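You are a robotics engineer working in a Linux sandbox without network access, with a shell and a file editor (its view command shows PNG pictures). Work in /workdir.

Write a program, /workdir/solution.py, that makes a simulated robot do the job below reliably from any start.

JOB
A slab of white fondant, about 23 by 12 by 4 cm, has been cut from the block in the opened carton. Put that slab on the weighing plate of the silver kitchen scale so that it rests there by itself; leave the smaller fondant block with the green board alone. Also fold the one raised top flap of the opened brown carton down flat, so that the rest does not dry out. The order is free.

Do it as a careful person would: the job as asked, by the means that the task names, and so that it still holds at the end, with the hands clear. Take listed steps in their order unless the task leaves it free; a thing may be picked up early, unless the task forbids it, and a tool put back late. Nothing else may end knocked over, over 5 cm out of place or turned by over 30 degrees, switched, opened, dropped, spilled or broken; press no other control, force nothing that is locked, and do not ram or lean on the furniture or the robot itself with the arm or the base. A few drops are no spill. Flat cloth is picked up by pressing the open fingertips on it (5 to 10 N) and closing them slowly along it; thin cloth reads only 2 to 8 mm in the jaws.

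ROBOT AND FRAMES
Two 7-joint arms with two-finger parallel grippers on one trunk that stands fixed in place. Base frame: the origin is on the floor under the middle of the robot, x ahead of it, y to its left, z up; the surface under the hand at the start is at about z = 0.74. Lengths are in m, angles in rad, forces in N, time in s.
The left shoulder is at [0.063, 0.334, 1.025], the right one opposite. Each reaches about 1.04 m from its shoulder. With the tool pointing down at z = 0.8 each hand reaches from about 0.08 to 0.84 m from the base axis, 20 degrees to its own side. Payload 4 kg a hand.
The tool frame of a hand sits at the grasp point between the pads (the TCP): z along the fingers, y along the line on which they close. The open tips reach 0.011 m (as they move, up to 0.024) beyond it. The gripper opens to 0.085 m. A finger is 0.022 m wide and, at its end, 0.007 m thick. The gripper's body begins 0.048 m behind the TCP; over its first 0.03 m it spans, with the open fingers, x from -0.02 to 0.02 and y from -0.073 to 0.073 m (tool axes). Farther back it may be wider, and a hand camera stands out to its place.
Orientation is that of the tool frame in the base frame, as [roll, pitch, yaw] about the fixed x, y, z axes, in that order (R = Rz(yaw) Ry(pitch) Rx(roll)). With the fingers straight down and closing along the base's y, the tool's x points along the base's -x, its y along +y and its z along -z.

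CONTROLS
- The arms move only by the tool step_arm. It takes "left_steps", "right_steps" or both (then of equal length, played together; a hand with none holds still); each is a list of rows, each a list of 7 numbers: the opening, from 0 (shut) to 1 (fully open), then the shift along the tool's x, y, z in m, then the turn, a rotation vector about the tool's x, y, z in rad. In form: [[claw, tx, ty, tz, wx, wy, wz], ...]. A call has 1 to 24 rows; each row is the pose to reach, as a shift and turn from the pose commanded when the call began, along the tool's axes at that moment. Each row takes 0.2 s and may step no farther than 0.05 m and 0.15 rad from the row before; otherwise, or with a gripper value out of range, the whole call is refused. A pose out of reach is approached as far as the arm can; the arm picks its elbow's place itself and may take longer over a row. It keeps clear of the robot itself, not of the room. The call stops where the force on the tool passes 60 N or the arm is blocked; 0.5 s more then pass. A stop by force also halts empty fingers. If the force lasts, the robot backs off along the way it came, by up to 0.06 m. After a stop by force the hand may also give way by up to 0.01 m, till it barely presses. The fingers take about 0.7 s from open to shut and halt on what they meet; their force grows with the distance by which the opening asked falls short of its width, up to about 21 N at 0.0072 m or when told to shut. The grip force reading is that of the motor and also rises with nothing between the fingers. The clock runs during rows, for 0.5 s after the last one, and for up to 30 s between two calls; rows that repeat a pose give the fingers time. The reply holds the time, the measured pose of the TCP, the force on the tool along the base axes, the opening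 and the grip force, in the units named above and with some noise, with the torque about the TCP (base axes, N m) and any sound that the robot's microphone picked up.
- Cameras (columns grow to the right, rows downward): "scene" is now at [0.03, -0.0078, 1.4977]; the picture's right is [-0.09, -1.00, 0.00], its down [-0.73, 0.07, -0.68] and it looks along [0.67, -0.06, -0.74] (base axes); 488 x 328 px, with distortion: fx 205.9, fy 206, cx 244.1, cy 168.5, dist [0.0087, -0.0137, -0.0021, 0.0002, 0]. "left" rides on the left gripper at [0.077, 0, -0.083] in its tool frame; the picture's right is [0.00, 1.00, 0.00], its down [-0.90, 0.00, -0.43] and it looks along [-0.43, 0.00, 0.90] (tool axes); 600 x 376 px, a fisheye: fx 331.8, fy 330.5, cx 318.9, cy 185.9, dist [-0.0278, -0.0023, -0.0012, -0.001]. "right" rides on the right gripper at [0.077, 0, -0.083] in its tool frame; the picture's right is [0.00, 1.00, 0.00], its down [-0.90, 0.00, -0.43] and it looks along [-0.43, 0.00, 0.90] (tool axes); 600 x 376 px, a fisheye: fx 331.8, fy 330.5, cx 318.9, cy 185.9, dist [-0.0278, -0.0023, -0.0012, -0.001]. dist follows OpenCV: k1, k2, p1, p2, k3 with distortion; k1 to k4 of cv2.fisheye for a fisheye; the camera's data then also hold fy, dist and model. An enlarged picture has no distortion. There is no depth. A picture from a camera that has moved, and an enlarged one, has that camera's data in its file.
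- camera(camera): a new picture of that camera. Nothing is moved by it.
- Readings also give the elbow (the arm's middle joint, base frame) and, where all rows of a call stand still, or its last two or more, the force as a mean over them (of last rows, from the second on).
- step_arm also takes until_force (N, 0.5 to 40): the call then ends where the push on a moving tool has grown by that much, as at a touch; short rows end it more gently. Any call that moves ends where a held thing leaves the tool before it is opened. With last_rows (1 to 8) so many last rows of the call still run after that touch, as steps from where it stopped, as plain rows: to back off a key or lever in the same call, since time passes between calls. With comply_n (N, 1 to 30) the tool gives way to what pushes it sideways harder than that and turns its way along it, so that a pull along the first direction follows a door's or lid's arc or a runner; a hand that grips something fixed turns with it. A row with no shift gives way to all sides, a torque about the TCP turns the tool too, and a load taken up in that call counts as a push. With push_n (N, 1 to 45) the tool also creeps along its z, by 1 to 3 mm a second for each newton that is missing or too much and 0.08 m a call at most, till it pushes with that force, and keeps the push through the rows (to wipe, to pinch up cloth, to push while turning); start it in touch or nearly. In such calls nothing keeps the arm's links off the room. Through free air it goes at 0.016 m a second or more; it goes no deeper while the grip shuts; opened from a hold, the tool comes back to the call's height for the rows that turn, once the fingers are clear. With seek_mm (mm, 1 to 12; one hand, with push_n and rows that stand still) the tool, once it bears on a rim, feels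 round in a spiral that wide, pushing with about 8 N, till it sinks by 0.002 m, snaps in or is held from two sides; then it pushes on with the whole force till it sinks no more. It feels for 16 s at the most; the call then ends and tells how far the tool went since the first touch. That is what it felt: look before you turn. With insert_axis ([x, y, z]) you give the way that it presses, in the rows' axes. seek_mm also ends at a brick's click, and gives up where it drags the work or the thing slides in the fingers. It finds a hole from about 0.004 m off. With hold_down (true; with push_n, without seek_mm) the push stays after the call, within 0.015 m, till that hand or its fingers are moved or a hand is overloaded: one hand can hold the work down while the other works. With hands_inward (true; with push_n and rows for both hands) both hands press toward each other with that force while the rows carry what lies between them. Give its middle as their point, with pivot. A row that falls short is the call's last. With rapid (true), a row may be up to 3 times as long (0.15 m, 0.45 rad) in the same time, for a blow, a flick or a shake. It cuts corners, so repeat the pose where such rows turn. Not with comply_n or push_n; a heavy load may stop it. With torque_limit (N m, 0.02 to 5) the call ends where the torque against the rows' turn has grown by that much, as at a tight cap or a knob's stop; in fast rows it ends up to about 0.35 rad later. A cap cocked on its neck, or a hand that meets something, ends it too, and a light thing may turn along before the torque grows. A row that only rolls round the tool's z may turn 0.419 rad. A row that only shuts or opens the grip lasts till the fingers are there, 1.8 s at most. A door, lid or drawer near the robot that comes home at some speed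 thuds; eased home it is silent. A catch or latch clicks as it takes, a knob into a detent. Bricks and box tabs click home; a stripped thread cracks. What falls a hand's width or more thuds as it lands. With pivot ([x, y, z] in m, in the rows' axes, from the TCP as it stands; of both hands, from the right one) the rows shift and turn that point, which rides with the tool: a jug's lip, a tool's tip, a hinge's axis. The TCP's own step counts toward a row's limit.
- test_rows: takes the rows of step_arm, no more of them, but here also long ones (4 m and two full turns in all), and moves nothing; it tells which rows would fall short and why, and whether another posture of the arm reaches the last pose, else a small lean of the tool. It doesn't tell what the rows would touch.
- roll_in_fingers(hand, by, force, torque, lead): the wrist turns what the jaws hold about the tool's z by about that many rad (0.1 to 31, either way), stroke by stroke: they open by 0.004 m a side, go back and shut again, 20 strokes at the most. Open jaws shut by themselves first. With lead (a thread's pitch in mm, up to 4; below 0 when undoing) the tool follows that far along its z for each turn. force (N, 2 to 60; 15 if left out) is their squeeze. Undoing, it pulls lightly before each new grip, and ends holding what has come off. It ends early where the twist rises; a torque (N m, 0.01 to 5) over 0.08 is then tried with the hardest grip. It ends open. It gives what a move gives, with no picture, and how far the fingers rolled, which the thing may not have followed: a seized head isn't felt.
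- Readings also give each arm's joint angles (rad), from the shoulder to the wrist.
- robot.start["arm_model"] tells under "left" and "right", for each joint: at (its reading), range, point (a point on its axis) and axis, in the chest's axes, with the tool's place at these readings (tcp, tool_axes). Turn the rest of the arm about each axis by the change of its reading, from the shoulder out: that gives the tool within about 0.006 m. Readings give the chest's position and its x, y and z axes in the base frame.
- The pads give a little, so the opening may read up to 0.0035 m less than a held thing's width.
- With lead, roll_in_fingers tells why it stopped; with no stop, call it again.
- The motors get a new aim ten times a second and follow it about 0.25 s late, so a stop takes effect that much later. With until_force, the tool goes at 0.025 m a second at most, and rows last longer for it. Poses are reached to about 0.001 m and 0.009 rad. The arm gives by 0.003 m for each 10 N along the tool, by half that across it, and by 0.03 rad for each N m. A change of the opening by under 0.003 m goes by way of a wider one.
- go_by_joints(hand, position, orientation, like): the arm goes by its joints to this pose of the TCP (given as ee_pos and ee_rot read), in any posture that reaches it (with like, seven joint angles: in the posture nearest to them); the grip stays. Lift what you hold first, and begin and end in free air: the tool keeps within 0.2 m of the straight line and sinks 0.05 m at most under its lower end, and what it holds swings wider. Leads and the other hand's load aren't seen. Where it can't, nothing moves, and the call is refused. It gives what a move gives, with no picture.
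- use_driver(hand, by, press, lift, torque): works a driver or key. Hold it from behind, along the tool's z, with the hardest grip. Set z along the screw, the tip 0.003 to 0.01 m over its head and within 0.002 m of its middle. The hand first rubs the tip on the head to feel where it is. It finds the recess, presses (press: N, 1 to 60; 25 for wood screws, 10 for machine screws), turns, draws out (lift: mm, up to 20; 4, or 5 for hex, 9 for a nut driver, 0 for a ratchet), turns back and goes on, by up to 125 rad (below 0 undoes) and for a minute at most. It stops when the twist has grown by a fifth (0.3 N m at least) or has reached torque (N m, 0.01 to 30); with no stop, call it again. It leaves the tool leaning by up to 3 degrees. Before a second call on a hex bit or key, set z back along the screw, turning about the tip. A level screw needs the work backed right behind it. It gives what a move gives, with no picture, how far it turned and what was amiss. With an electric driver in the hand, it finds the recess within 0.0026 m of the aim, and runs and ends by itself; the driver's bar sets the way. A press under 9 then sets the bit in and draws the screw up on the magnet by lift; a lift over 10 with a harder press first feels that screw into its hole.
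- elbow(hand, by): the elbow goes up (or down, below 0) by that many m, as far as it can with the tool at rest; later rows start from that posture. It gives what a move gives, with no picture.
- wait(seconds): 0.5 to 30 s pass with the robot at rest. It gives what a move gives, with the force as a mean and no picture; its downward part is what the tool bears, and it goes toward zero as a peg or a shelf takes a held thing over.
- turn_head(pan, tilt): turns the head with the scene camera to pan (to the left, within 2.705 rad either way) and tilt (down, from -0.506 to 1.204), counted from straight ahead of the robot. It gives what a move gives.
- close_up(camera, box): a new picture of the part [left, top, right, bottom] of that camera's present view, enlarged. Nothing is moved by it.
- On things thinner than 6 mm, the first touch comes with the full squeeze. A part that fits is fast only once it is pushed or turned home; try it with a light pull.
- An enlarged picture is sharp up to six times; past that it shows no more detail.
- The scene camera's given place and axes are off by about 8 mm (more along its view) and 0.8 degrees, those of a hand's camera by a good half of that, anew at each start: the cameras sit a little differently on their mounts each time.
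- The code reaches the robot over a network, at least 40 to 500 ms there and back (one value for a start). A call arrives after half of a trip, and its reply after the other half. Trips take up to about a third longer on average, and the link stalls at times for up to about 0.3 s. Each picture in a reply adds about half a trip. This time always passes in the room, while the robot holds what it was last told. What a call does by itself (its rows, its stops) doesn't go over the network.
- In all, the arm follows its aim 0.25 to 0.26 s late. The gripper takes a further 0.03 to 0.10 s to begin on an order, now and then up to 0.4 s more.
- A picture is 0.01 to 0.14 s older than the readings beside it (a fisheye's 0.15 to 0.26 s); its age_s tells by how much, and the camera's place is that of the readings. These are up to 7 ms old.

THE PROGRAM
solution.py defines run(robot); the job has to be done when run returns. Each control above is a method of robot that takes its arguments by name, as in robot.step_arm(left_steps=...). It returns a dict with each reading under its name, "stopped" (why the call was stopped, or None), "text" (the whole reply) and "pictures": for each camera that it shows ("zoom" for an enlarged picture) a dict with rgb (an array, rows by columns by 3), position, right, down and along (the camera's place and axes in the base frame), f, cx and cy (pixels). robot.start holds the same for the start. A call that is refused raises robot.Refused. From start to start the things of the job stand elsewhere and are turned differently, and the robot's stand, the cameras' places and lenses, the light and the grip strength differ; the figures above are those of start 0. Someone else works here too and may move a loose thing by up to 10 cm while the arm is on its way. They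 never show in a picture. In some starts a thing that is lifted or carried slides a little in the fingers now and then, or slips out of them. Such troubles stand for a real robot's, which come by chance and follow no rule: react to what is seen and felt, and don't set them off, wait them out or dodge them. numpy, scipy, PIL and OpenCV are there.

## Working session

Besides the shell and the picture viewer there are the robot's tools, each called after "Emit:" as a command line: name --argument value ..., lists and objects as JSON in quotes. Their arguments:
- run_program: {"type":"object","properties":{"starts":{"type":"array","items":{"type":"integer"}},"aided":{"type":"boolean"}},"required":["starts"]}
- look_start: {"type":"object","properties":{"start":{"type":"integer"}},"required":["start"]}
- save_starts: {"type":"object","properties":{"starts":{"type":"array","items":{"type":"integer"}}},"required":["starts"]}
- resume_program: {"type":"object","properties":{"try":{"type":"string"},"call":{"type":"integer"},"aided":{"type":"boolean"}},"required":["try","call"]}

Start 0 reads:
clock: 0.0
left_ee_pos: [0.352, 0.1325, 1.2072]
left_ee_rot: [-3.141, 0.0, -3.141]
left_force: [-0.5, -0.1, 0.9]
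left_moment: [0.0, -0.01, -0.01]
left_opening: 0.0852
left_gripper_force: 0.1
left_joint angles: [0.592, 0.112, 0.002, 1.222, 0.0, 1.808, 2.552]
left_elbow: [0.1007, 0.3105, 1.4448]
right_ee_pos: [0.3337, -0.1741, 1.1757]
right_ee_rot: [-3.142, 0.0, 3.141]
right_force: [0.1, 0.0, 0.2]
right_moment: [0.02, -0.01, -0.01]
right_opening: 0.0852
right_gripper_force: 0.0
right_joint angles: [0.463, 0.009, -0.052, 1.436, 0.0, 1.696, 2.627]
right_elbow: [0.0658, -0.3341, 1.4467]
chest position: [0.0002, -0.0002, 1.0249]
chest axes: [[1.0, -0.0002, 0.0], [0.0002, 1.0, 0.0], [0.0, 0.0, 1.0]]
head pan, tilt: [-0.091, 0.827]
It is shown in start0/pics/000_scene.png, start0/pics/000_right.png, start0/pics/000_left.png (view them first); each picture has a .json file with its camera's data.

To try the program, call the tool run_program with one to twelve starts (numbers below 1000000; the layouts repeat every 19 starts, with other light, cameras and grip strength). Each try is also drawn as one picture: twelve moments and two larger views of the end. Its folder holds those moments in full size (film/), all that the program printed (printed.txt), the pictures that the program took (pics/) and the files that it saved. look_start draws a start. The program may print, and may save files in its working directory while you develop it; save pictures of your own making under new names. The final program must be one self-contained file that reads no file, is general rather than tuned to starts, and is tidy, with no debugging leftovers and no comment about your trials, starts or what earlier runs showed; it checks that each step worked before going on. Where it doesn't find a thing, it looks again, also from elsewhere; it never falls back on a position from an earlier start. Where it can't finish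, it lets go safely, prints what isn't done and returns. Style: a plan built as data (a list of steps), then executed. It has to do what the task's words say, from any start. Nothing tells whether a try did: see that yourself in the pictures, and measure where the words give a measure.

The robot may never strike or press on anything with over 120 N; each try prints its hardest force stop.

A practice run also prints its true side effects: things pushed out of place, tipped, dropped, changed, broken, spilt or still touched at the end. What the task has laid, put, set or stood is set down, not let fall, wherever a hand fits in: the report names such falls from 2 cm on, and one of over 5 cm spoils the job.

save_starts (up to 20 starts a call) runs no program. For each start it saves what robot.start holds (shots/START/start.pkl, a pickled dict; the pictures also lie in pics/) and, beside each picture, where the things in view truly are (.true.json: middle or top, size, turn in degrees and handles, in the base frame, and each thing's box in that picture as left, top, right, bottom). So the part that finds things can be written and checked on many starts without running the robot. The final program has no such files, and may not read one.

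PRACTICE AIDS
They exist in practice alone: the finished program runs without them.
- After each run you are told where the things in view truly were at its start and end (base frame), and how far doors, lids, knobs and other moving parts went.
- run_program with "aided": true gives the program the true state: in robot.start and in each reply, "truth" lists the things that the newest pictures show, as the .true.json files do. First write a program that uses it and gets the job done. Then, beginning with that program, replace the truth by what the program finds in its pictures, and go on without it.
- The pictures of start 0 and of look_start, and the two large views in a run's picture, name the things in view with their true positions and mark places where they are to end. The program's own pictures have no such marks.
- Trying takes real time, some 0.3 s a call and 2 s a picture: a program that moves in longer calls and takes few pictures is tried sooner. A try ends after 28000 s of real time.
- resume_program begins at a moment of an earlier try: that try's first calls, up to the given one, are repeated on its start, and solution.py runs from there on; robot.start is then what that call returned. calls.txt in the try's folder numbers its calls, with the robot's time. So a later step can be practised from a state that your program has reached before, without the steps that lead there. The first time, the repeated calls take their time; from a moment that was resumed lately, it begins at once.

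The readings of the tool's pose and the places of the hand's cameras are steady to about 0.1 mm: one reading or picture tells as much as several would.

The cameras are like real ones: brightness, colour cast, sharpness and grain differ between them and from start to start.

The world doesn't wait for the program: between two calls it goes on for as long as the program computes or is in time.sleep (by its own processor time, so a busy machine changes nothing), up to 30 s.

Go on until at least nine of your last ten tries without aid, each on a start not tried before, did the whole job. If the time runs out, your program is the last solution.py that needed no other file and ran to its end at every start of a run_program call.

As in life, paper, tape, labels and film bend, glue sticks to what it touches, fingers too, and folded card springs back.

```bash
cd /workdir; ls -laR . | head -50; cat start0/pics/*.json; nproc; python3 --version; pip list 2>/dev/null | head -50
```

```text
.:
total 16
drwxr-xr-x  4 agent agent 4096 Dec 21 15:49 .
drwxr-xr-x 22 root  root  4096 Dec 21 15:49 ..
drwxr-xr-x  2 agent agent 4096 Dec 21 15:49 pics
drwxr-xr-x  3 agent agent 4096 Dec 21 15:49 start0

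./pics:
total 8
drwxr-xr-x 2 agent agent 4096 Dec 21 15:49 .
drwxr-xr-x 4 agent agent 4096 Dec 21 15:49 ..

./start0:
total 12
drwxr-xr-x 3 agent agent 4096 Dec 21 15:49 .
drwxr-xr-x 4 agent agent 4096 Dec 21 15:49 ..
drwxr-xr-x 2 agent agent 4096 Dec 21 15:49 pics

./start0/pics:
total 760
drwxr-xr-x 2 agent agent   4096 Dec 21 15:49 .
drwxr-xr-x 3 agent agent   4096 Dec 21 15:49 ..
-rw-r--r-- 1 agent agent    274 Jan  1  1970 000_left.json
-rw-r--r-- 1 agent agent 264861 Jan  1  1970 000_left.png
-rw-r--r-- 1 agent agent    275 Jan  1  1970 000_right.json
-rw-r--r-- 1 agent agent 262356 Jan  1  1970 000_right.png
-rw-r--r-- 1 agent agent    277 Jan  1  1970 000_scene.json
-rw-r--r-- 1 agent agent 221517 Jan  1  1970 000_scene.png
{"position": [0.2755, 0.1323, 1.2896], "right": [0.0005, 1.0, -0.001], "down": [0.9027, -0.0001, 0.4302], "along": [0.4302, -0.0011, -0.9027], "f": 331.8, "cx": 318.9, "cy": 185.9, "fy": 330.5, "dist": [-0.0278, -0.0023, -0.0012, -0.001], "model": "fisheye", "age_s": 0.235}{"position": [0.2559, -0.1742, 1.2584], "right": [0.001, 1.0, -0.0003], "down": [0.9027, -0.0007, 0.4303], "along": [0.4303, -0.0007, -0.9027], "f": 331.8, "cx": 318.9, "cy": 185.9, "fy": 330.5, "dist": [-0.0278, -0.0023, -0.0012, -0.001], "model": "fisheye", "age_s": 0.179}{"position": [0.03, -0.0078, 1.4977], "right": [-0.0911, -0.9958, 0.0], "down": [-0.7332, 0.0671, -0.6767], "along": [0.6739, -0.0616, -0.7362], "f": 205.9, "cx": 244.1, "cy": 168.5, "fy": 206.0, "dist": [0.0087, -0.0137, -0.0021, 0.0002, 0], "model": "radial", "age_s": 0.034}2
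Python 3.13.15
```

View /workdir/start0/pics/000_scene.png

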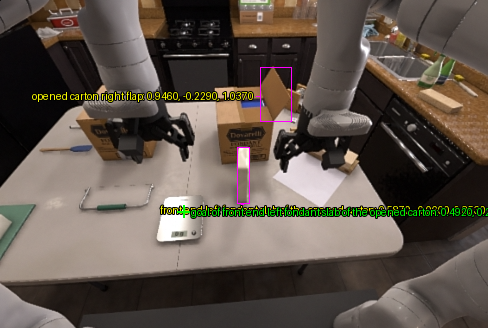

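View /workdir/start0/pics/000_right.png

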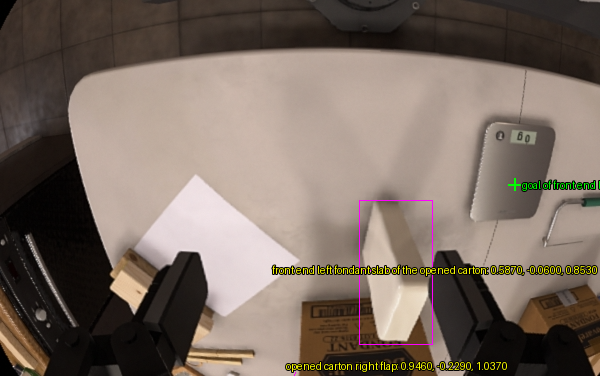

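View /workdir/start0/pics/000_left.png

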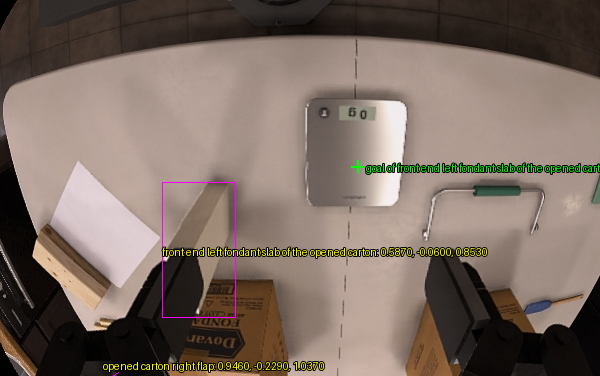

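Emit:
save_starts --starts '[0,1,2,3,4,5,6,7,8,9,10,11,12,13,14,15,16,17,18]'

```text
shots/0: start.pkl, pics/000_scene.true.json, pics/000_right.true.json, pics/000_left.true.json
shots/1: start.pkl, pics/000_scene.true.json, pics/000_right.true.json, pics/000_left.true.json
shots/2: start.pkl, pics/000_scene.true.json, pics/000_right.true.json, pics/000_left.true.json
shots/3: start.pkl, pics/000_scene.true.json, pics/000_right.true.json, pics/000_left.true.json
shots/4: start.pkl, pics/000_scene.true.json, pics/000_right.true.json, pics/000_left.true.json
shots/5: start.pkl, pics/000_scene.true.json, pics/000_right.true.json, pics/000_left.true.json
shots/6: start.pkl, pics/000_scene.true.json, pics/000_right.true.json, pics/000_left.true.json
shots/7: start.pkl, pics/000_scene.true.json, pics/000_right.true.json, pics/000_left.true.json
shots/8: start.pkl, pics/000_scene.true.json, pics/000_right.true.json, pics/000_left.true.json
shots/9: start.pkl, pics/000_scene.true.json, pics/000_right.true.json, pics/000_left.true.json
shots/10: start.pkl, pics/000_scene.true.json, pics/000_right.true.json, pics/000_left.true.json
shots/11: start.pkl, pics/000_scene.true.json, pics/000_right.true.json, pics/000_left.true.json
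shots/12: start.pkl, pics/000_scene.true.json, pics/000_right.true.json, pics/000_left.true.json
shots/13: start.pkl, pics/000_scene.true.json, pics/000_right.true.json, pics/000_left.true.json
shots/14: start.pkl, pics/000_scene.true.json, pics/000_right.true.json, pics/000_left.true.json
shots/15: start.pkl, pics/000_scene.true.json, pics/000_right.true.json, pics/000_left.true.json
shots/16: start.pkl, pics/000_scene.true.json, pics/000_right.true.json, pics/000_left.true.json
shots/17: start.pkl, pics/000_scene.true.json, pics/000_right.true.json, pics/000_left.true.json
shots/18: start.pkl, pics/000_scene.true.json, pics/000_right.true.json, pics/000_left.true.json
```

```bash
cd /workdir; ls -R shots | head -40; ls pics | head; python3 -c "
import numpy, scipy, cv2, PIL; print(numpy.__version__, scipy.__version__, cv2.__version__, PIL.__version__)"; python3 -c "import matplotlib; print(matplotlib.__version__)"; free -g
```

```text
shots:
0
1
10
11
12
13
14
15
16
17
18
2
3
4
5
6
7
8
9

shots/0:
pics
start.pkl

shots/0/pics:
000_left.json
000_left.png
000_left.true.json
000_right.json
000_right.png
000_right.true.json
000_scene.json
000_scene.png
000_scene.true.json

shots/1:
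pics
start.pkl

2.3.5 1.16.1 4.12.0 12.3.0
               total        used        free      shared  buff/cache   available
Mem:               3           0           3           0           0           3
Swap:              0           0           0Traceback (most recent call last):
  File "<string>", line 1, in <module>
    import matplotlib; print(matplotlib.__version__)
    ^^^^^^^^^^^^^^^^^
ModuleNotFoundError: No module named 'matplotlib'
```

```bash
cd /workdir; cat shots/0/pics/*.true.json; echo; python3 -c "
import pickle
s=pickle.load(open('shots/0/start.pkl','rb'))
for k,v in s.items():
    if k=='pictures':
        for c,p in v.items(): print(c,{a:(b.shape if a=='rgb' else b) for a,b in p.items()})
    else: print(k,repr(v))
"
```

```text
{"time_s": 0.0, "things": [{"name": "front end left fondant slab of the opened carton", "centre": [0.587, -0.06, 0.853], "size": [0.116, 0.044, 0.226], "yaw": -7.0, "tilt": 0, "foot_top_z": [0.74, 0.965], "box": [162, 182, 235, 317]}, {"name": "kitchen scale pan", "top": [0.492, 0.2, 0.758], "size": [0.146, 0.12], "yaw": -90.0}, {"name": "opened carton right flap", "centre": [0.946, -0.229, 1.037], "moves": "turns", "axis": [1.0, 0.05, 0.0], "pivot": [0.944, -0.2, 0.988], "now": 120.0, "shut_open": [0.0, 150.0], "box": [103, 382, 133, 427]}]}{"time_s": 0.0, "things": [{"name": "front end left fondant slab of the opened carton", "centre": [0.587, -0.06, 0.853], "size": [0.116, 0.044, 0.226], "yaw": -7.0, "tilt": 0, "foot_top_z": [0.74, 0.965], "box": [359, 200, 432, 344]}, {"name": "kitchen scale pan", "top": [0.492, 0.2, 0.758], "size": [0.146, 0.12], "yaw": -90.0}, {"name": "opened carton right flap", "centre": [0.946, -0.229, 1.037], "moves": "turns", "axis": [1.0, 0.05, 0.0], "pivot": [0.944, -0.2, 0.988], "now": 120.0,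 "shut_open": [0.0, 150.0], "box": [286, 398, 304, 417]}]}{"time_s": 0.0, "things": [{"name": "front end left fondant slab of the opened carton", "centre": [0.587, -0.06, 0.853], "size": [0.116, 0.044, 0.226], "yaw": -7.0, "tilt": 0, "foot_top_z": [0.74, 0.965], "box": [237, 147, 249, 203]}, {"name": "kitchen scale pan", "top": [0.492, 0.2, 0.758], "size": [0.146, 0.12], "yaw": -90.0}, {"name": "opened carton right flap", "centre": [0.946, -0.229, 1.037], "moves": "turns", "axis": [1.0, 0.05, 0.0], "pivot": [0.944, -0.2, 0.988], "now": 120.0, "shut_open": [0.0, 150.0], "box": [260, 67, 291, 121]}]}
stopped None
text 'clock: 0.0\nleft_ee_pos: [0.352, 0.1325, 1.2072]\nleft_ee_rot: [-3.141, 0.0, -3.141]\nleft_force: [-0.5, -0.1, 0.9]\nleft_moment: [0.0, -0.01, -0.01]\nleft_opening: 0.0852\nleft_gripper_force: 0.1\nleft_joint angles: [0.592, 0.112, 0.002, 1.222, 0.0, 1.808, 2.552]\nleft_elbow: [0.1007, 0.3105, 1.4448]\nright_ee_pos: [0.3337, -0.1741, 1.1757]\nright_ee_rot: [-3.142, 0.0, 3.141]\nright_force: [0.1, 0.0, 0.2]\nright_moment: [0.02, -0.01, -0.01]\nright_opening: 0.0852\nright_gripper_force: 0.0\nright_joint angles: [0.463, 0.009, -0.052, 1.436, 0.0, 1.696, 2.627]\nright_elbow: [0.0658, -0.3341, 1.4467]\nchest position: [0.0002, -0.0002, 1.0249]\nchest axes: [[1.0, -0.0002, 0.0], [0.0002, 1.0, 0.0], [0.0, 0.0, 1.0]]\nhead pan, tilt: [-0.091, 0.827]'
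clock 0.0
left_ee_pos [0.352, 0.1325, 1.2072]
left_ee_rot [-3.141, 0.0, -3.141]
left_force [-0.5, -0.1, 0.9]
left_moment [0.0, -0.01, -0.01]
left_opening 0.0852
left_gripper_force 0.1
left_joint angles [0.592, 0.112, 0.002, 1.222, 0.0, 1.808, 2.552]
left_elbow [0.1007, 0.3105, 1.4448]
right_ee_pos [0.3337, -0.1741, 1.1757]
right_ee_rot [-3.142, 0.0, 3.141]
right_force [0.1, 0.0, 0.2]
right_moment [0.02, -0.01, -0.01]
right_opening 0.0852
right_gripper_force 0.0
right_joint angles [0.463, 0.009, -0.052, 1.436, 0.0, 1.696, 2.627]
right_elbow [0.0658, -0.3341, 1.4467]
chest position [0.0002, -0.0002, 1.0249]
chest axes [[1.0, -0.0002, 0.0], [0.0002, 1.0, 0.0], [0.0, 0.0, 1.0]]
head pan, tilt [-0.091, 0.827]
scene {'position': array([ 0.03  , -0.0078,  1.4977]), 'right': array([-0.0911, -0.9958,  0.    ]), 'down': array([-0.7332,  0.0671, -0.6767]), 'along': array([ 0.6739, -0.0616, -0.7362]), 'f': 205.9, 'cx': 244.1, 'cy': 168.5, 'fy': 206.0, 'dist': array([ 0.0087, -0.0137, -0.0021,  0.0002,  0.    ]), 'model': 'radial', 'age_s': 0.034, 'rgb': (328, 488, 3)}
right {'position': array([ 0.2559, -0.1742,  1.2584]), 'right': array([ 1.e-03,  1.e+00, -3.e-04]), 'down': array([ 9.027e-01, -7.000e-04,  4.303e-01]), 'along': array([ 4.303e-01, -7.000e-04, -9.027e-01]), 'f': 331.8, 'cx': 318.9, 'cy': 185.9, 'fy': 330.5, 'dist': array([-0.0278, -0.0023, -0.0012, -0.001 ]), 'model': 'fisheye', 'age_s': 0.179, 'rgb': (376, 600, 3)}
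left {'position': array([0.2755, 0.1323, 1.2896]), 'right': array([ 5.e-04,  1.e+00, -1.e-03]), 'down': array([ 9.027e-01, -1.000e-04,  4.302e-01]), 'along': array([ 0.4302, -0.0011, -0.9027]), 'f': 331.8, 'cx': 318.9, 'cy': 185.9, 'fy': 330.5, 'dist': array([-0.0278, -0.0023, -0.0012, -0.001 ]), 'model': 'fisheye', 'age_s': 0.235, 'rgb': (376, 600, 3)}
arm_model {'left': {'at': [0.59219, 0.1117, 0.00209, 1.22225, -0.00017, 1.80781, 2.5515], 'range': [[-3.05433, 3.05433], [-2.19911, 2.19911], [-3.05433, 3.05433], [0.03491, 2.53073], [-3.05433, 3.05433], [-2.04204, 2.04204], [-3.05433, 3.05433]], 'point': [[0.06, 0.33, -0.1284], [0.063, 0.3345, 0.0], [0.086, 0.3267, 0.2091], [0.1019, 0.3083, 0.4181], [0.2667, 0.1902, 0.4671], [0.3521, 0.1328, 0.4919], [0.352, 0.1326, 0.3245]], 'axis': [[0.0, 0.0, -1.0], [0.5582, 0.8297, 0.0], [0.0924, -0.0622, 0.9938], [0.5566, 0.8308, 0.0002], [0.8076, -0.5411, 0.2347], [0.5566, 0.8308, 0.0], [0.0, 0.0, -1.0]], 'slides': [False, False, False, False, False, False, False], 'tcp': [0.352, 0.1326, 0.1824], 'tool_axes': [[-1.0, 0.0002, 0.0], [0.0002, 1.0, 0.0], [0.0, 0.0, -1.0]]}, 'right': {'at': [0.46216, 0.00855, -0.05236, 1.43588, 0.00035, 1.69698, 2.62672], 'range': [[-3.05433, 3.05433], [-2.19911, 2.19911], [-3.05433, 3.05433], [0.03491, 2.53073], [-3.05433, 3.05433], [-2.04204, 2.04204], [-3.05433, 3.05433]], 'point': [[0.06, -0.33, -0.1284], [0.0624, -0.3348, 0.0], [0.0669, -0.3397, 0.2104], [0.0653, -0.3334, 0.4207], [0.2422, -0.2261, 0.447], [0.3336, -0.1742, 0.4603], [0.3335, -0.174, 0.2929]], 'axis': [[0.0, 0.0, 1.0], [-0.4459, 0.8951, 0.0], [-0.0077, -0.0038, -1.0], [-0.4922, 0.8705, 0.0005], [-0.8636, -0.4882, -0.1259], [-0.4921, 0.8705, 0.0001], [0.0, -0.0001, 1.0]], 'slides': [False, False, False, False, False, False, False], 'tcp':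 [0.3335, -0.174, 0.1508], 'tool_axes': [[-1.0, 0.0003, 0.0], [0.0003, 1.0, 0.0001], [0.0, 0.0001, -1.0]]}}
```

```bash
cd /workdir; mkdir -p view; cat > mont.py <<'E'
import sys, cv2, numpy as np
def mont(ims, cols, labels=None):
    h=max(i.shape[0] for i in ims); w=max(i.shape[1] for i in ims)
    rows=(len(ims)+cols-1)//cols
    M=np.zeros((rows*h,cols*w,3),np.uint8)
    for k,i in enumerate(ims):
        i=i.copy()
        if i.ndim==2: i=cv2.cvtColor(i,cv2.COLOR_GRAY2BGR)
        if labels: cv2.putText(i,str(labels[k]),(4,18),0,0.6,(0,255,255),2)
        M[(k//cols)*h:(k//cols)*h+i.shape[0],(k%cols)*w:(k%cols)*w+i.shape[1]]=i
    return M
E
python3 -c "
from mont import *
for a,b,n in ((0,9,0),(9,19,1)):
    ims=[cv2.imread(f'shots/{i}/pics/000_scene.png') for i in range(a,b)]
    cv2.imwrite(f'view/sc{n}.png',mont(ims,3,list(range(a,b))))
"
```

```text
(no output)
```

View /workdir/view/sc0.png

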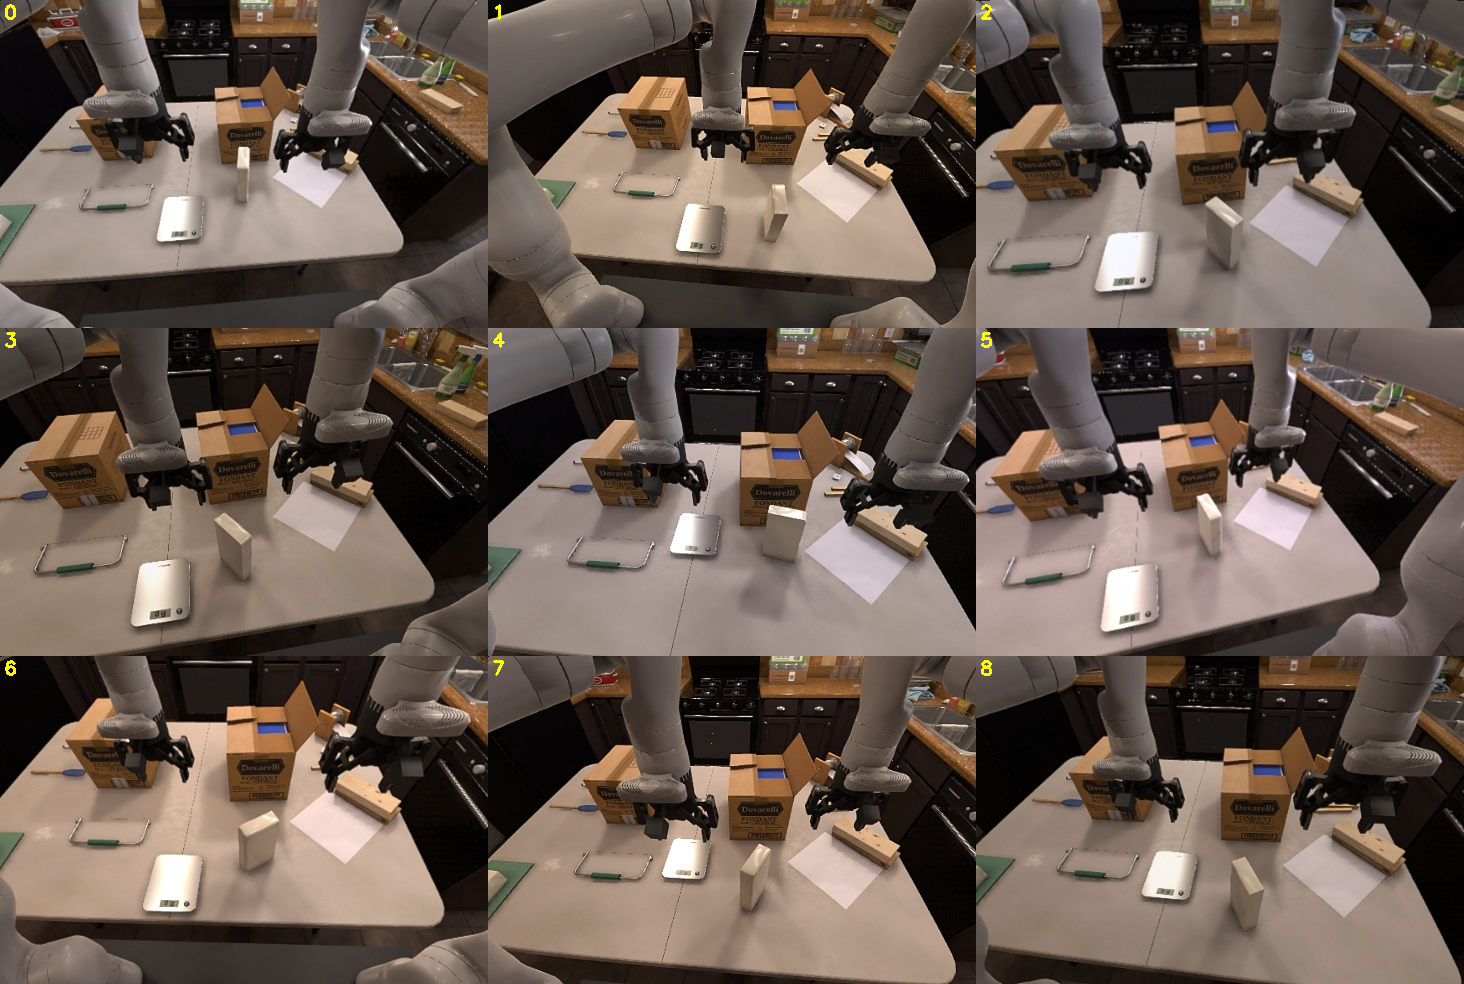

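View /workdir/view/sc1.png

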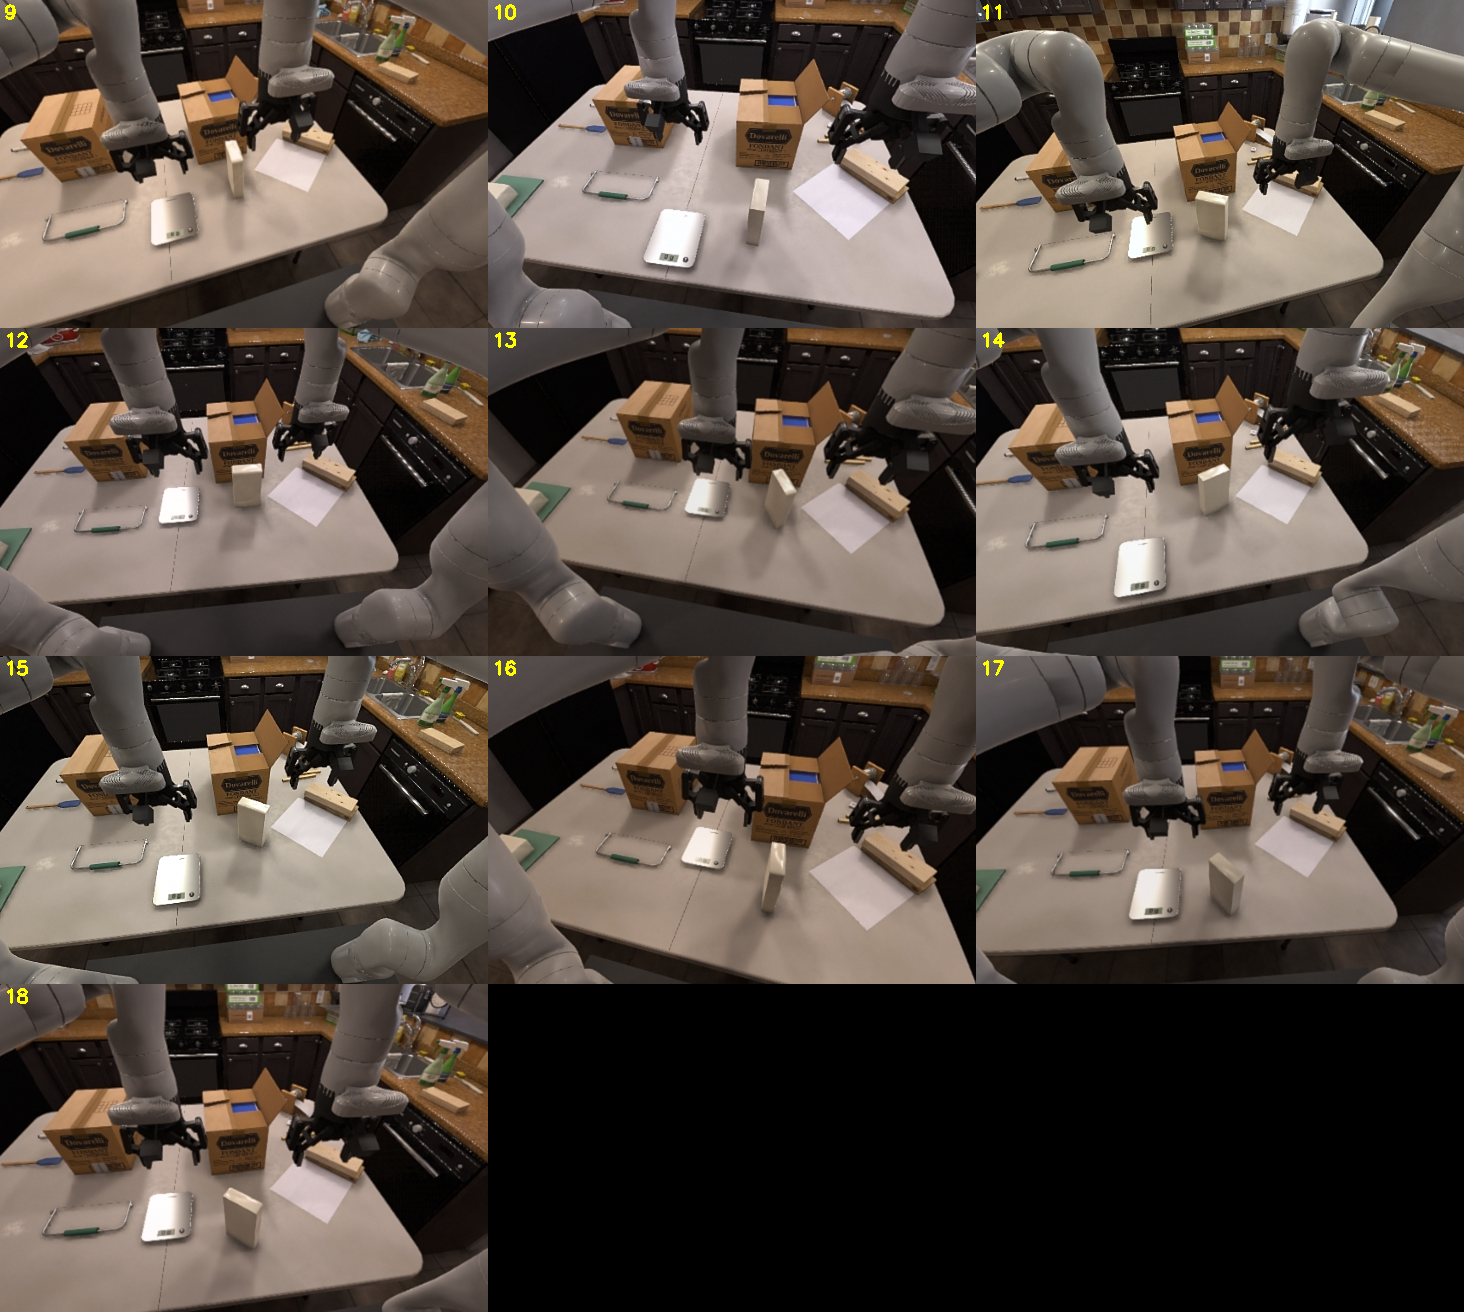

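```bash
cd /workdir; python3 -c "
import json,pickle
for i in range(19):
    d={}
    for c in ('scene','left','right'):
        for t in json.load(open(f'shots/{i}/pics/000_{c}.true.json'))['things']:
            d[t['name']]=t
    s=pickle.load(open(f'shots/{i}/start.pkl','rb'))
    print(i,'L',s['left_ee_pos'],'R',s['right_ee_pos'],s['head pan, tilt'],s['chest position'])
    for n,t in d.items():
        t.pop('box',0); t.pop('name'); t.pop('moves',0)
        print('   ',n[:34],' '.join(f'{k}={v}' for k,v in t.items()))
"
```

```text
0 L [0.352, 0.1325, 1.2072] R [0.3337, -0.1741, 1.1757] [-0.091, 0.827] [0.0002, -0.0002, 1.0249]
    front end left fondant slab of the centre=[0.587, -0.06, 0.853] size=[0.116, 0.044, 0.226] yaw=-7.0 tilt=0 foot_top_z=[0.74, 0.965]
    kitchen scale pan top=[0.492, 0.2, 0.758] size=[0.146, 0.12] yaw=-90.0
    opened carton right flap centre=[0.946, -0.229, 1.037] axis=[1.0, 0.05, 0.0] pivot=[0.944, -0.2, 0.988] now=120.0 shut_open=[0.0, 150.0]
1 L [0.3724, 0.0539, 1.1482] R [0.3819, -0.2562, 1.1482] [0.063, 0.848] [-0.0001, 0.0, 1.0248]
    front end left fondant slab of the centre=[0.383, -0.118, 0.853] size=[0.116, 0.044, 0.226] yaw=-178.0 tilt=0 foot_top_z=[0.74, 0.965]
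    kitchen scale pan top=[0.376, 0.15, 0.758] size=[0.146, 0.12] yaw=-90.0
    opened carton right flap centre=[0.896, -0.279, 1.037] axis=[1.0, 0.05, 0.0] pivot=[0.894, -0.25, 0.988] now=120.0 shut_open=[0.0, 150.0]
    kitchen scale tare button centre=[0.282, 0.095, 0.759] handles=[[0.282, 0.095, 0.761]] axis=[0.0, 0.0, -1.0] now=-0.0 shut_open=[0.0, 0.002]
    kitchen scale centre=[0.358, 0.15, 0.749] size=[0.17, 0.2, 0.018] yaw=-90.0 tilt=0 foot_top_z=[0.74, 0.758]
2 L [0.4264, 0.171, 1.1481] R [0.3515, -0.1343, 1.2128] [-0.08, 0.714] [0.0, 0.0001, 1.0249]
    front end left fondant slab of the centre=[0.494, -0.048, 0.853] size=[0.116, 0.044, 0.226] yaw=-143.0 tilt=0 foot_top_z=[0.74, 0.965]
    kitchen scale pan top=[0.515, 0.25, 0.758] size=[0.146, 0.12] yaw=-90.0
    opened carton right flap centre=[0.896, -0.179, 1.037] axis=[1.0, 0.05, 0.0] pivot=[0.894, -0.15, 0.988] now=120.0 shut_open=[0.0, 150.0]
    kitchen scale tare button centre=[0.421, 0.195, 0.759] handles=[[0.421, 0.195, 0.761]] axis=[0.0, 0.0, -1.0] now=-0.0 shut_open=[0.0, 0.002]
    kitchen scale centre=[0.497, 0.25, 0.749] size=[0.17, 0.2, 0.018] yaw=-90.0 tilt=0 foot_top_z=[0.74, 0.758]
    opened carton left flap centre=[0.818, 0.031, 0.989] axis=[-1.0, -0.05, 0.0] pivot=[0.882, 0.093, 0.988] now=-0.0 shut_open=[0.0, 150.0]
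    opened carton front flap centre=[0.788, -0.033, 0.985] axis=[0.05, -1.0, 0.0] pivot=[0.729, -0.036, 0.984] now=-0.0 shut_open=[0.0, 150.0]
3 L [0.369, 0.0726, 1.148] R [0.3287, -0.1828, 1.1956] [-0.154, 0.81] [-0.0001, -0.0002, 1.0248]
    front end left fondant slab of the centre=[0.424, -0.038, 0.853] size=[0.116, 0.044, 0.226] yaw=35.0 tilt=0 foot_top_z=[0.74, 0.965]
    kitchen scale pan top=[0.393, 0.2, 0.758] size=[0.146, 0.12] yaw=-90.0
    opened carton right flap centre=[0.896, -0.229, 1.037] axis=[1.0, 0.05, 0.0] pivot=[0.894, -0.2, 0.988] now=120.0 shut_open=[0.0, 150.0]
    kitchen scale tare button centre=[0.299, 0.145, 0.759] handles=[[0.299, 0.145, 0.761]] axis=[0.0, 0.0, -1.0] now=-0.0 shut_open=[0.0, 0.002]
    kitchen scale centre=[0.375, 0.2, 0.749] size=[0.17, 0.2, 0.018] yaw=-90.0 tilt=0 foot_top_z=[0.74, 0.758]
4 L [0.4276, 0.169, 1.1483] R [0.3945, -0.2364, 1.1484] [0.063, 0.735] [0.0, -0.0002, 1.0247]
    front end left fondant slab of the centre=[0.593, -0.114, 0.853] size=[0.116, 0.044, 0.226] yaw=78.0 tilt=0 foot_top_z=[0.74, 0.965]
    kitchen scale pan top=[0.677, 0.2, 0.758] size=[0.146, 0.12] yaw=-90.0
    opened carton right flap centre=[0.896, -0.229, 1.037] axis=[1.0, 0.05, 0.0] pivot=[0.894, -0.2, 0.988] now=120.0 shut_open=[0.0, 150.0]
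    kitchen scale tare button centre=[0.583, 0.145, 0.759] handles=[[0.583, 0.145, 0.761]] axis=[0.0, 0.0, -1.0] now=-0.0 shut_open=[0.0, 0.002]
5 L [0.3586, 0.1136, 1.1743] R [0.4142, -0.1999, 1.1482] [-0.206, 0.77] [-0.0001, 0.0001, 1.0248]
    front end left fondant slab of the centre=[0.521, -0.093, 0.853] size=[0.116, 0.044, 0.226] yaw=13.0 tilt=0 foot_top_z=[0.74, 0.965]
    kitchen scale pan top=[0.394, 0.2, 0.758] size=[0.146, 0.12] yaw=-90.0
    opened carton right flap centre=[0.896, -0.229, 1.037] axis=[1.0, 0.05, 0.0] pivot=[0.894, -0.2, 0.988] now=120.0 shut_open=[0.0, 150.0]
    kitchen scale tare button centre=[0.3, 0.145, 0.759] handles=[[0.3, 0.145, 0.761]] axis=[0.0, 0.0, -1.0] now=-0.0 shut_open=[0.0, 0.002]
    opened carton front flap centre=[0.788, -0.083, 0.985] axis=[0.05, -1.0, 0.0] pivot=[0.729, -0.086, 0.984] now=-0.0 shut_open=[0.0, 150.0]
    kitchen scale centre=[0.376, 0.2, 0.749] size=[0.17, 0.2, 0.018] yaw=-90.0 tilt=0 foot_top_z=[0.74, 0.758]
6 L [0.4174, 0.1931, 1.1485] R [0.328, -0.1846, 1.2121] [0.033, 0.918] [0.0001, 0.0001, 1.0248]
    front end left fondant slab of the centre=[0.431, -0.025, 0.853] size=[0.116, 0.044, 0.226] yaw=-59.0 tilt=0 foot_top_z=[0.74, 0.965]
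    kitchen scale pan top=[0.362, 0.25, 0.758] size=[0.146, 0.12] yaw=-90.0
    opened carton right flap centre=[0.896, -0.179, 1.037] axis=[1.0, 0.05, 0.0] pivot=[0.894, -0.15, 0.988] now=120.0 shut_open=[0.0, 150.0]
    kitchen scale centre=[0.344, 0.25, 0.749] size=[0.17, 0.2, 0.018] yaw=-90.0 tilt=0 foot_top_z=[0.74, 0.758]
    kitchen scale tare button centre=[0.268, 0.195, 0.759] handles=[[0.268, 0.195, 0.761]] axis=[0.0, 0.0, -1.0] now=-0.0 shut_open=[0.0, 0.002]
7 L [0.3499, 0.1381, 1.17] R [0.4211, -0.1843, 1.1483] [0.075, 0.766] [-0.0001, 0.0, 1.0248]
    front end left fondant slab of the centre=[0.453, -0.021, 0.853] size=[0.116, 0.044, 0.226] yaw=-28.0 tilt=0 foot_top_z=[0.74, 0.965]
    kitchen scale pan top=[0.62, 0.25, 0.758] size=[0.146, 0.12] yaw=-90.0
    opened carton right flap centre=[0.896, -0.179, 1.037] axis=[1.0, 0.05, 0.0] pivot=[0.894, -0.15, 0.988] now=120.0 shut_open=[0.0, 150.0]
    opened carton front flap centre=[0.788, -0.033, 0.985] axis=[0.05, -1.0, 0.0] pivot=[0.729, -0.036, 0.984] now=-0.0 shut_open=[0.0, 150.0]
8 L [0.4138, 0.2004, 1.1481] R [0.3456, -0.1487, 1.2198] [0.108, 0.768] [0.0002, 0.0, 1.0249]
    front end left fondant slab of the centre=[0.409, -0.015, 0.853] size=[0.116, 0.044, 0.226] yaw=-152.0 tilt=0 foot_top_z=[0.74, 0.965]
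    kitchen scale pan top=[0.544, 0.25, 0.758] size=[0.146, 0.12] yaw=-90.0
    opened carton right flap centre=[0.896, -0.179, 1.037] axis=[1.0, 0.05, 0.0] pivot=[0.894, -0.15, 0.988] now=120.0 shut_open=[0.0, 150.0]
    kitchen scale tare button centre=[0.45, 0.195, 0.759] handles=[[0.45, 0.195, 0.761]] axis=[0.0, 0.0, -1.0] now=-0.0 shut_open=[0.0, 0.002]
    kitchen scale centre=[0.526, 0.25, 0.749] size=[0.17, 0.2, 0.018] yaw=-90.0 tilt=0 foot_top_z=[0.74, 0.758]
9 L [0.3715, 0.0604, 1.1482] R [0.3317, -0.1777, 1.2141] [-0.288, 0.84] [-0.0001, 0.0001, 1.0248]
    front end left fondant slab of the centre=[0.586, -0.151, 0.853] size=[0.116, 0.044, 0.226] yaw=-1.0 tilt=0 foot_top_z=[0.74, 0.965]
    kitchen scale pan top=[0.53, 0.12, 0.758] size=[0.146, 0.12] yaw=-90.0
    opened carton right flap centre=[0.946, -0.279, 1.037] axis=[1.0, 0.05, 0.0] pivot=[0.944, -0.25, 0.988] now=120.0 shut_open=[0.0, 150.0]
    kitchen scale tare button centre=[0.436, 0.065, 0.759] handles=[[0.436, 0.065, 0.761]] axis=[0.0, 0.0, -1.0] now=-0.0 shut_open=[0.0, 0.002]
    kitchen scale centre=[0.512, 0.12, 0.749] size=[0.17, 0.2, 0.018] yaw=-90.0 tilt=0 foot_top_z=[0.74, 0.758]
10 L [0.4199, 0.1875, 1.1482] R [0.3304, -0.1801, 1.2146] [0.14, 0.829] [-0.0, -0.0001, 1.0247]
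    front end left fondant slab of the centre=[0.425, -0.016, 0.853] size=[0.116, 0.044, 0.226] yaw=175.0 tilt=0 foot_top_z=[0.74, 0.965]
    kitchen scale pan top=[0.377, 0.25, 0.758] size=[0.146, 0.12] yaw=-90.0
    opened carton right flap centre=[0.896, -0.179, 1.037] axis=[1.0, 0.05, 0.0] pivot=[0.894, -0.15, 0.988] now=120.0 shut_open=[0.0, 150.0]
    kitchen scale centre=[0.359, 0.25, 0.749] size=[0.17, 0.2, 0.018] yaw=-90.0 tilt=0 foot_top_z=[0.74, 0.758]
    kitchen scale tare button centre=[0.283, 0.195, 0.759] handles=[[0.283, 0.195, 0.761]] axis=[0.0, 0.0, -1.0] now=-0.0 shut_open=[0.0, 0.002]
11 L [0.3578, 0.1165, 1.1481] R [0.3846, -0.2525, 1.148] [-0.206, 0.672] [-0.0001, -0.0001, 1.0249]
    front end left fondant slab of the centre=[0.563, -0.1, 0.853] size=[0.116, 0.044, 0.226] yaw=-119.0 tilt=0 foot_top_z=[0.74, 0.965]
    kitchen scale pan top=[0.634, 0.15, 0.758] size=[0.146, 0.12] yaw=-90.0
    opened carton right flap centre=[0.946, -0.279, 1.037] axis=[1.0, 0.05, 0.0] pivot=[0.944, -0.249, 0.988] now=120.0 shut_open=[0.0, 150.0]
    kitchen scale tare button centre=[0.54, 0.095, 0.759] handles=[[0.54, 0.095, 0.761]] axis=[0.0, 0.0, -1.0] now=-0.0 shut_open=[0.0, 0.002]
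12 L [0.3571, 0.118, 1.188] R [0.4226, -0.1816, 1.1483] [-0.091, 0.902] [0.0001, -0.0001, 1.0247]
    front end left fondant slab of the centre=[0.579, -0.056, 0.853] size=[0.116, 0.044, 0.226] yaw=-90.0 tilt=0 foot_top_z=[0.74, 0.965]
    kitchen scale pan top=[0.617, 0.25, 0.758] size=[0.146, 0.12] yaw=-90.0
    opened carton right flap centre=[0.896, -0.179, 1.037] axis=[1.0, 0.05, 0.0] pivot=[0.894, -0.15, 0.988] now=120.0 shut_open=[0.0, 150.0]
    opened carton front flap centre=[0.788, -0.033, 0.985] axis=[0.05, -1.0, 0.0] pivot=[0.729, -0.036, 0.984] now=-0.0 shut_open=[0.0, 150.0]
13 L [0.364, 0.0951, 1.1481] R [0.3334, -0.1739, 1.2213] [0.169, 0.908] [-0.0, 0.0, 1.0249]
    front end left fondant slab of the centre=[0.544, -0.094, 0.853] size=[0.116, 0.044, 0.226] yaw=26.0 tilt=0 foot_top_z=[0.74, 0.965]
    kitchen scale pan top=[0.61, 0.2, 0.758] size=[0.146, 0.12] yaw=-90.0
    opened carton right flap centre=[0.896, -0.229, 1.037] axis=[1.0, 0.05, 0.0] pivot=[0.894, -0.2, 0.988] now=120.0 shut_open=[0.0, 150.0]
    kitchen scale tare button centre=[0.516, 0.145, 0.759] handles=[[0.516, 0.145, 0.761]] axis=[0.0, 0.0, -1.0] now=-0.0 shut_open=[0.0, 0.002]
14 L [0.356, 0.1211, 1.1481] R [0.3101, -0.2134, 1.242] [-0.194, 0.883] [0.0001, -0.0001, 1.0246]
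    front end left fondant slab of the centre=[0.567, -0.103, 0.853] size=[0.116, 0.044, 0.226] yaw=111.0 tilt=0 foot_top_z=[0.74, 0.965]
    kitchen scale pan top=[0.371, 0.2, 0.758] size=[0.146, 0.12] yaw=-90.0
    opened carton right flap centre=[0.896, -0.229, 1.037] axis=[1.0, 0.05, 0.0] pivot=[0.894, -0.2, 0.988] now=120.0 shut_open=[0.0, 150.0]
    kitchen scale tare button centre=[0.277, 0.145, 0.759] handles=[[0.277, 0.145, 0.761]] axis=[0.0, 0.0, -1.0] now=-0.0 shut_open=[0.0, 0.002]
    kitchen scale centre=[0.353, 0.2, 0.749] size=[0.17, 0.2, 0.018] yaw=-90.0 tilt=0 foot_top_z=[0.74, 0.758]
15 L [0.3552, 0.124, 1.1483] R [0.4005, -0.2255, 1.178] [-0.129, 0.885] [-0.0, 0.0, 1.0249]
    front end left fondant slab of the centre=[0.555, -0.108, 0.853] size=[0.116, 0.044, 0.226] yaw=-124.0 tilt=0 foot_top_z=[0.74, 0.965]
    kitchen scale pan top=[0.423, 0.2, 0.758] size=[0.146, 0.12] yaw=-90.0
    opened carton right flap centre=[0.896, -0.229, 1.037] axis=[1.0, 0.05, 0.0] pivot=[0.894, -0.2, 0.988] now=120.0 shut_open=[0.0, 150.0]
    kitchen scale tare button centre=[0.329, 0.145, 0.759] handles=[[0.329, 0.145, 0.761]] axis=[0.0, 0.0, -1.0] now=-0.0 shut_open=[0.0, 0.002]
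    kitchen scale centre=[0.405, 0.2, 0.749] size=[0.17, 0.2, 0.018] yaw=-90.0 tilt=0 foot_top_z=[0.74, 0.758]
16 L [0.3598, 0.1099, 1.1921] R [0.4119, -0.2043, 1.1482] [0.239, 0.777] [-0.0001, 0.0, 1.0247]
    front end left fondant slab of the centre=[0.469, -0.022, 0.853] size=[0.116, 0.044, 0.226] yaw=3.0 tilt=0 foot_top_z=[0.74, 0.965]
    kitchen scale pan top=[0.65, 0.25, 0.758] size=[0.146, 0.12] yaw=-90.0
    opened carton right flap centre=[0.896, -0.179, 1.037] axis=[1.0, 0.05, 0.0] pivot=[0.894, -0.15, 0.988] now=120.0 shut_open=[0.0, 150.0]
    opened carton front flap centre=[0.788, -0.033, 0.985] axis=[0.05, -1.0, 0.0] pivot=[0.729, -0.036, 0.984] now=-0.0 shut_open=[0.0, 150.0]
17 L [0.3687, 0.0759, 1.1483] R [0.408, -0.2122, 1.1698] [-0.068, 0.775] [0.0001, 0.0, 1.0248]
    front end left fondant slab of the centre=[0.399, -0.046, 0.853] size=[0.116, 0.044, 0.226] yaw=-141.0 tilt=0 foot_top_z=[0.74, 0.965]
    kitchen scale pan top=[0.464, 0.2, 0.758] size=[0.146, 0.12] yaw=-90.0
    opened carton right flap centre=[0.946, -0.229, 1.037] axis=[1.0, 0.05, 0.0] pivot=[0.944, -0.2, 0.988] now=120.0 shut_open=[0.0, 150.0]
    kitchen scale tare button centre=[0.37, 0.145, 0.759] handles=[[0.37, 0.145, 0.761]] axis=[0.0, 0.0, -1.0] now=-0.0 shut_open=[0.0, 0.002]
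    kitchen scale centre=[0.446, 0.2, 0.749] size=[0.17, 0.2, 0.018] yaw=-90.0 tilt=0 foot_top_z=[0.74, 0.758]
18 L [0.3665, 0.0839, 1.1858] R [0.3164, -0.2037, 1.2118] [-0.119, 0.744] [0.0, -0.0001, 1.0248]
    front end left fondant slab of the centre=[0.415, -0.069, 0.853] size=[0.116, 0.044, 0.226] yaw=51.0 tilt=0 foot_top_z=[0.74, 0.965]
    kitchen scale pan top=[0.547, 0.2, 0.758] size=[0.146, 0.12] yaw=-90.0
    opened carton right flap centre=[0.896, -0.229, 1.037] axis=[1.0, 0.05, 0.0] pivot=[0.894, -0.2, 0.988] now=120.0 shut_open=[0.0, 150.0]
    kitchen scale tare button centre=[0.453, 0.145, 0.759] handles=[[0.453, 0.145, 0.761]] axis=[0.0, 0.0, -1.0] now=-0.0 shut_open=[0.0, 0.002]
```

```bash
cd /workdir; cat > solution.py <<'E'
import numpy as np, pickle
from scipy.spatial.transform import Rotation as Rot, Slerp
DOWN=np.diag([-1.,1,-1])
def Rz(a): return Rot.from_euler('z',a).as_matrix()
def Ry(a): return Rot.from_euler('y',a).as_matrix()
class Rb:
    def __init__(s,robot):
        s.r=robot; s.last=robot.start; s.claw={'left':1.,'right':1.}
    def pose(s,h):
        return np.array(s.last[h+'_ee_pos']),Rot.from_euler('xyz',s.last[h+'_ee_rot']).as_matrix()
    def path(s,h,poses,step=0.04,claw=None,**kw):
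        if claw is not None: s.claw[h]=claw
        p,R=s.pose(h); pts=[]
        for q,Q in poses:
            q=np.array(q,float)
            w=Rot.from_matrix(R.T@Q).as_rotvec()
            n=max(1,int(np.ceil(max(np.linalg.norm(q-p)/step,np.linalg.norm(w)/0.12))))
            for i in range(1,n+1): pts.append((p+(q-p)*i/n,R@Rot.from_rotvec(w*i/n).as_matrix()))
            p,R=q,Q
        for k in range(0,len(pts),24):
            p,R=s.pose(h)
            rows=[[s.claw[h],*map(float,R.T@(q-p)),*map(float,Rot.from_matrix(R.T@Q).as_rotvec())] for q,Q in pts[k:k+24]]
            s.last=s.r.step_arm(**{h+'_steps':rows},**kw)
            print(h,s.last['clock'],s.last[h+'_ee_pos'],s.last[h+'_force'],s.last[h+'_opening'],s.last['stopped'],list(s.last.get('pictures',{})))
            if s.last['stopped']: break
        return s.last
def run(robot):
    b=Rb(robot)
    T={t['name']:t for t in robot.start['truth']}
    print(T)
    fl=T['opened carton right flap']
    b.path('left',[([0.35,0.45,1.2],DOWN)])
    print(b.last['text'])
    b.path('right',[([0.35,-0.45,1.2],DOWN)],claw=0)
    r=robot.turn_head(pan=0,tilt=0.75); print(r['text'],list(r.get('pictures',{})))
    r=robot.camera(camera='scene'); print(r['text'])
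    r=robot.close_up(camera='scene',box=[190,50,310,160]); print(r['text'],{k:(v.shape if k=='rgb' else v) for k,v in r['pictures']['zoom'].items()})
    r=robot.close_up(camera='scene',box=[130,110,290,230])
    piv=np.array(fl['pivot']); ax=np.array(fl['axis']); ax/=np.linalg.norm(ax); ey=np.cross([0,0,1],ax); ez=np.array([0,0,1.])
    R=Ry(-0.8)@DOWN
    def at(th,r=0.085,off=0.015,a=-0.07):
        th=np.radians(th); d=np.cos(th)*ey+np.sin(th)*ez; n=-np.sin(th)*ey+np.cos(th)*ez
        return piv+a*ax+r*d+off*n
    b.path('right',[(at(120,off=0.06,a=-0.25),R)])
    robot.camera(camera='right')
    b.path('right',[(at(120,off=0.06),R)])
    def flap():
        r=robot.camera(camera='scene')
        print('   flap',[(t['name'],t['now'],t['pivot']) for t in r['truth'] if 'right flap' in t['name']], r['clock'] if 'clock' in r else '')
    for th in (120,100,80,60,40,20,10):
        b.path('right',[(at(th+10,off=0.022),R),(at(th,off=0.022),R)],step=0.01); flap()
    b.path('right',[(at(0,off=0.0),R)],step=0.005,until_force=6); flap()
    print(b.last['text'])
    p,_=b.pose('right')
    b.path('right',[(p+[0,0,0.1],R)],step=0.02); flap()
    for i in range(3):
        robot.wait(seconds=5); flap()
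    robot.close_up(camera='scene',box=[190,50,310,160])
E
```

```text
(no output)
```

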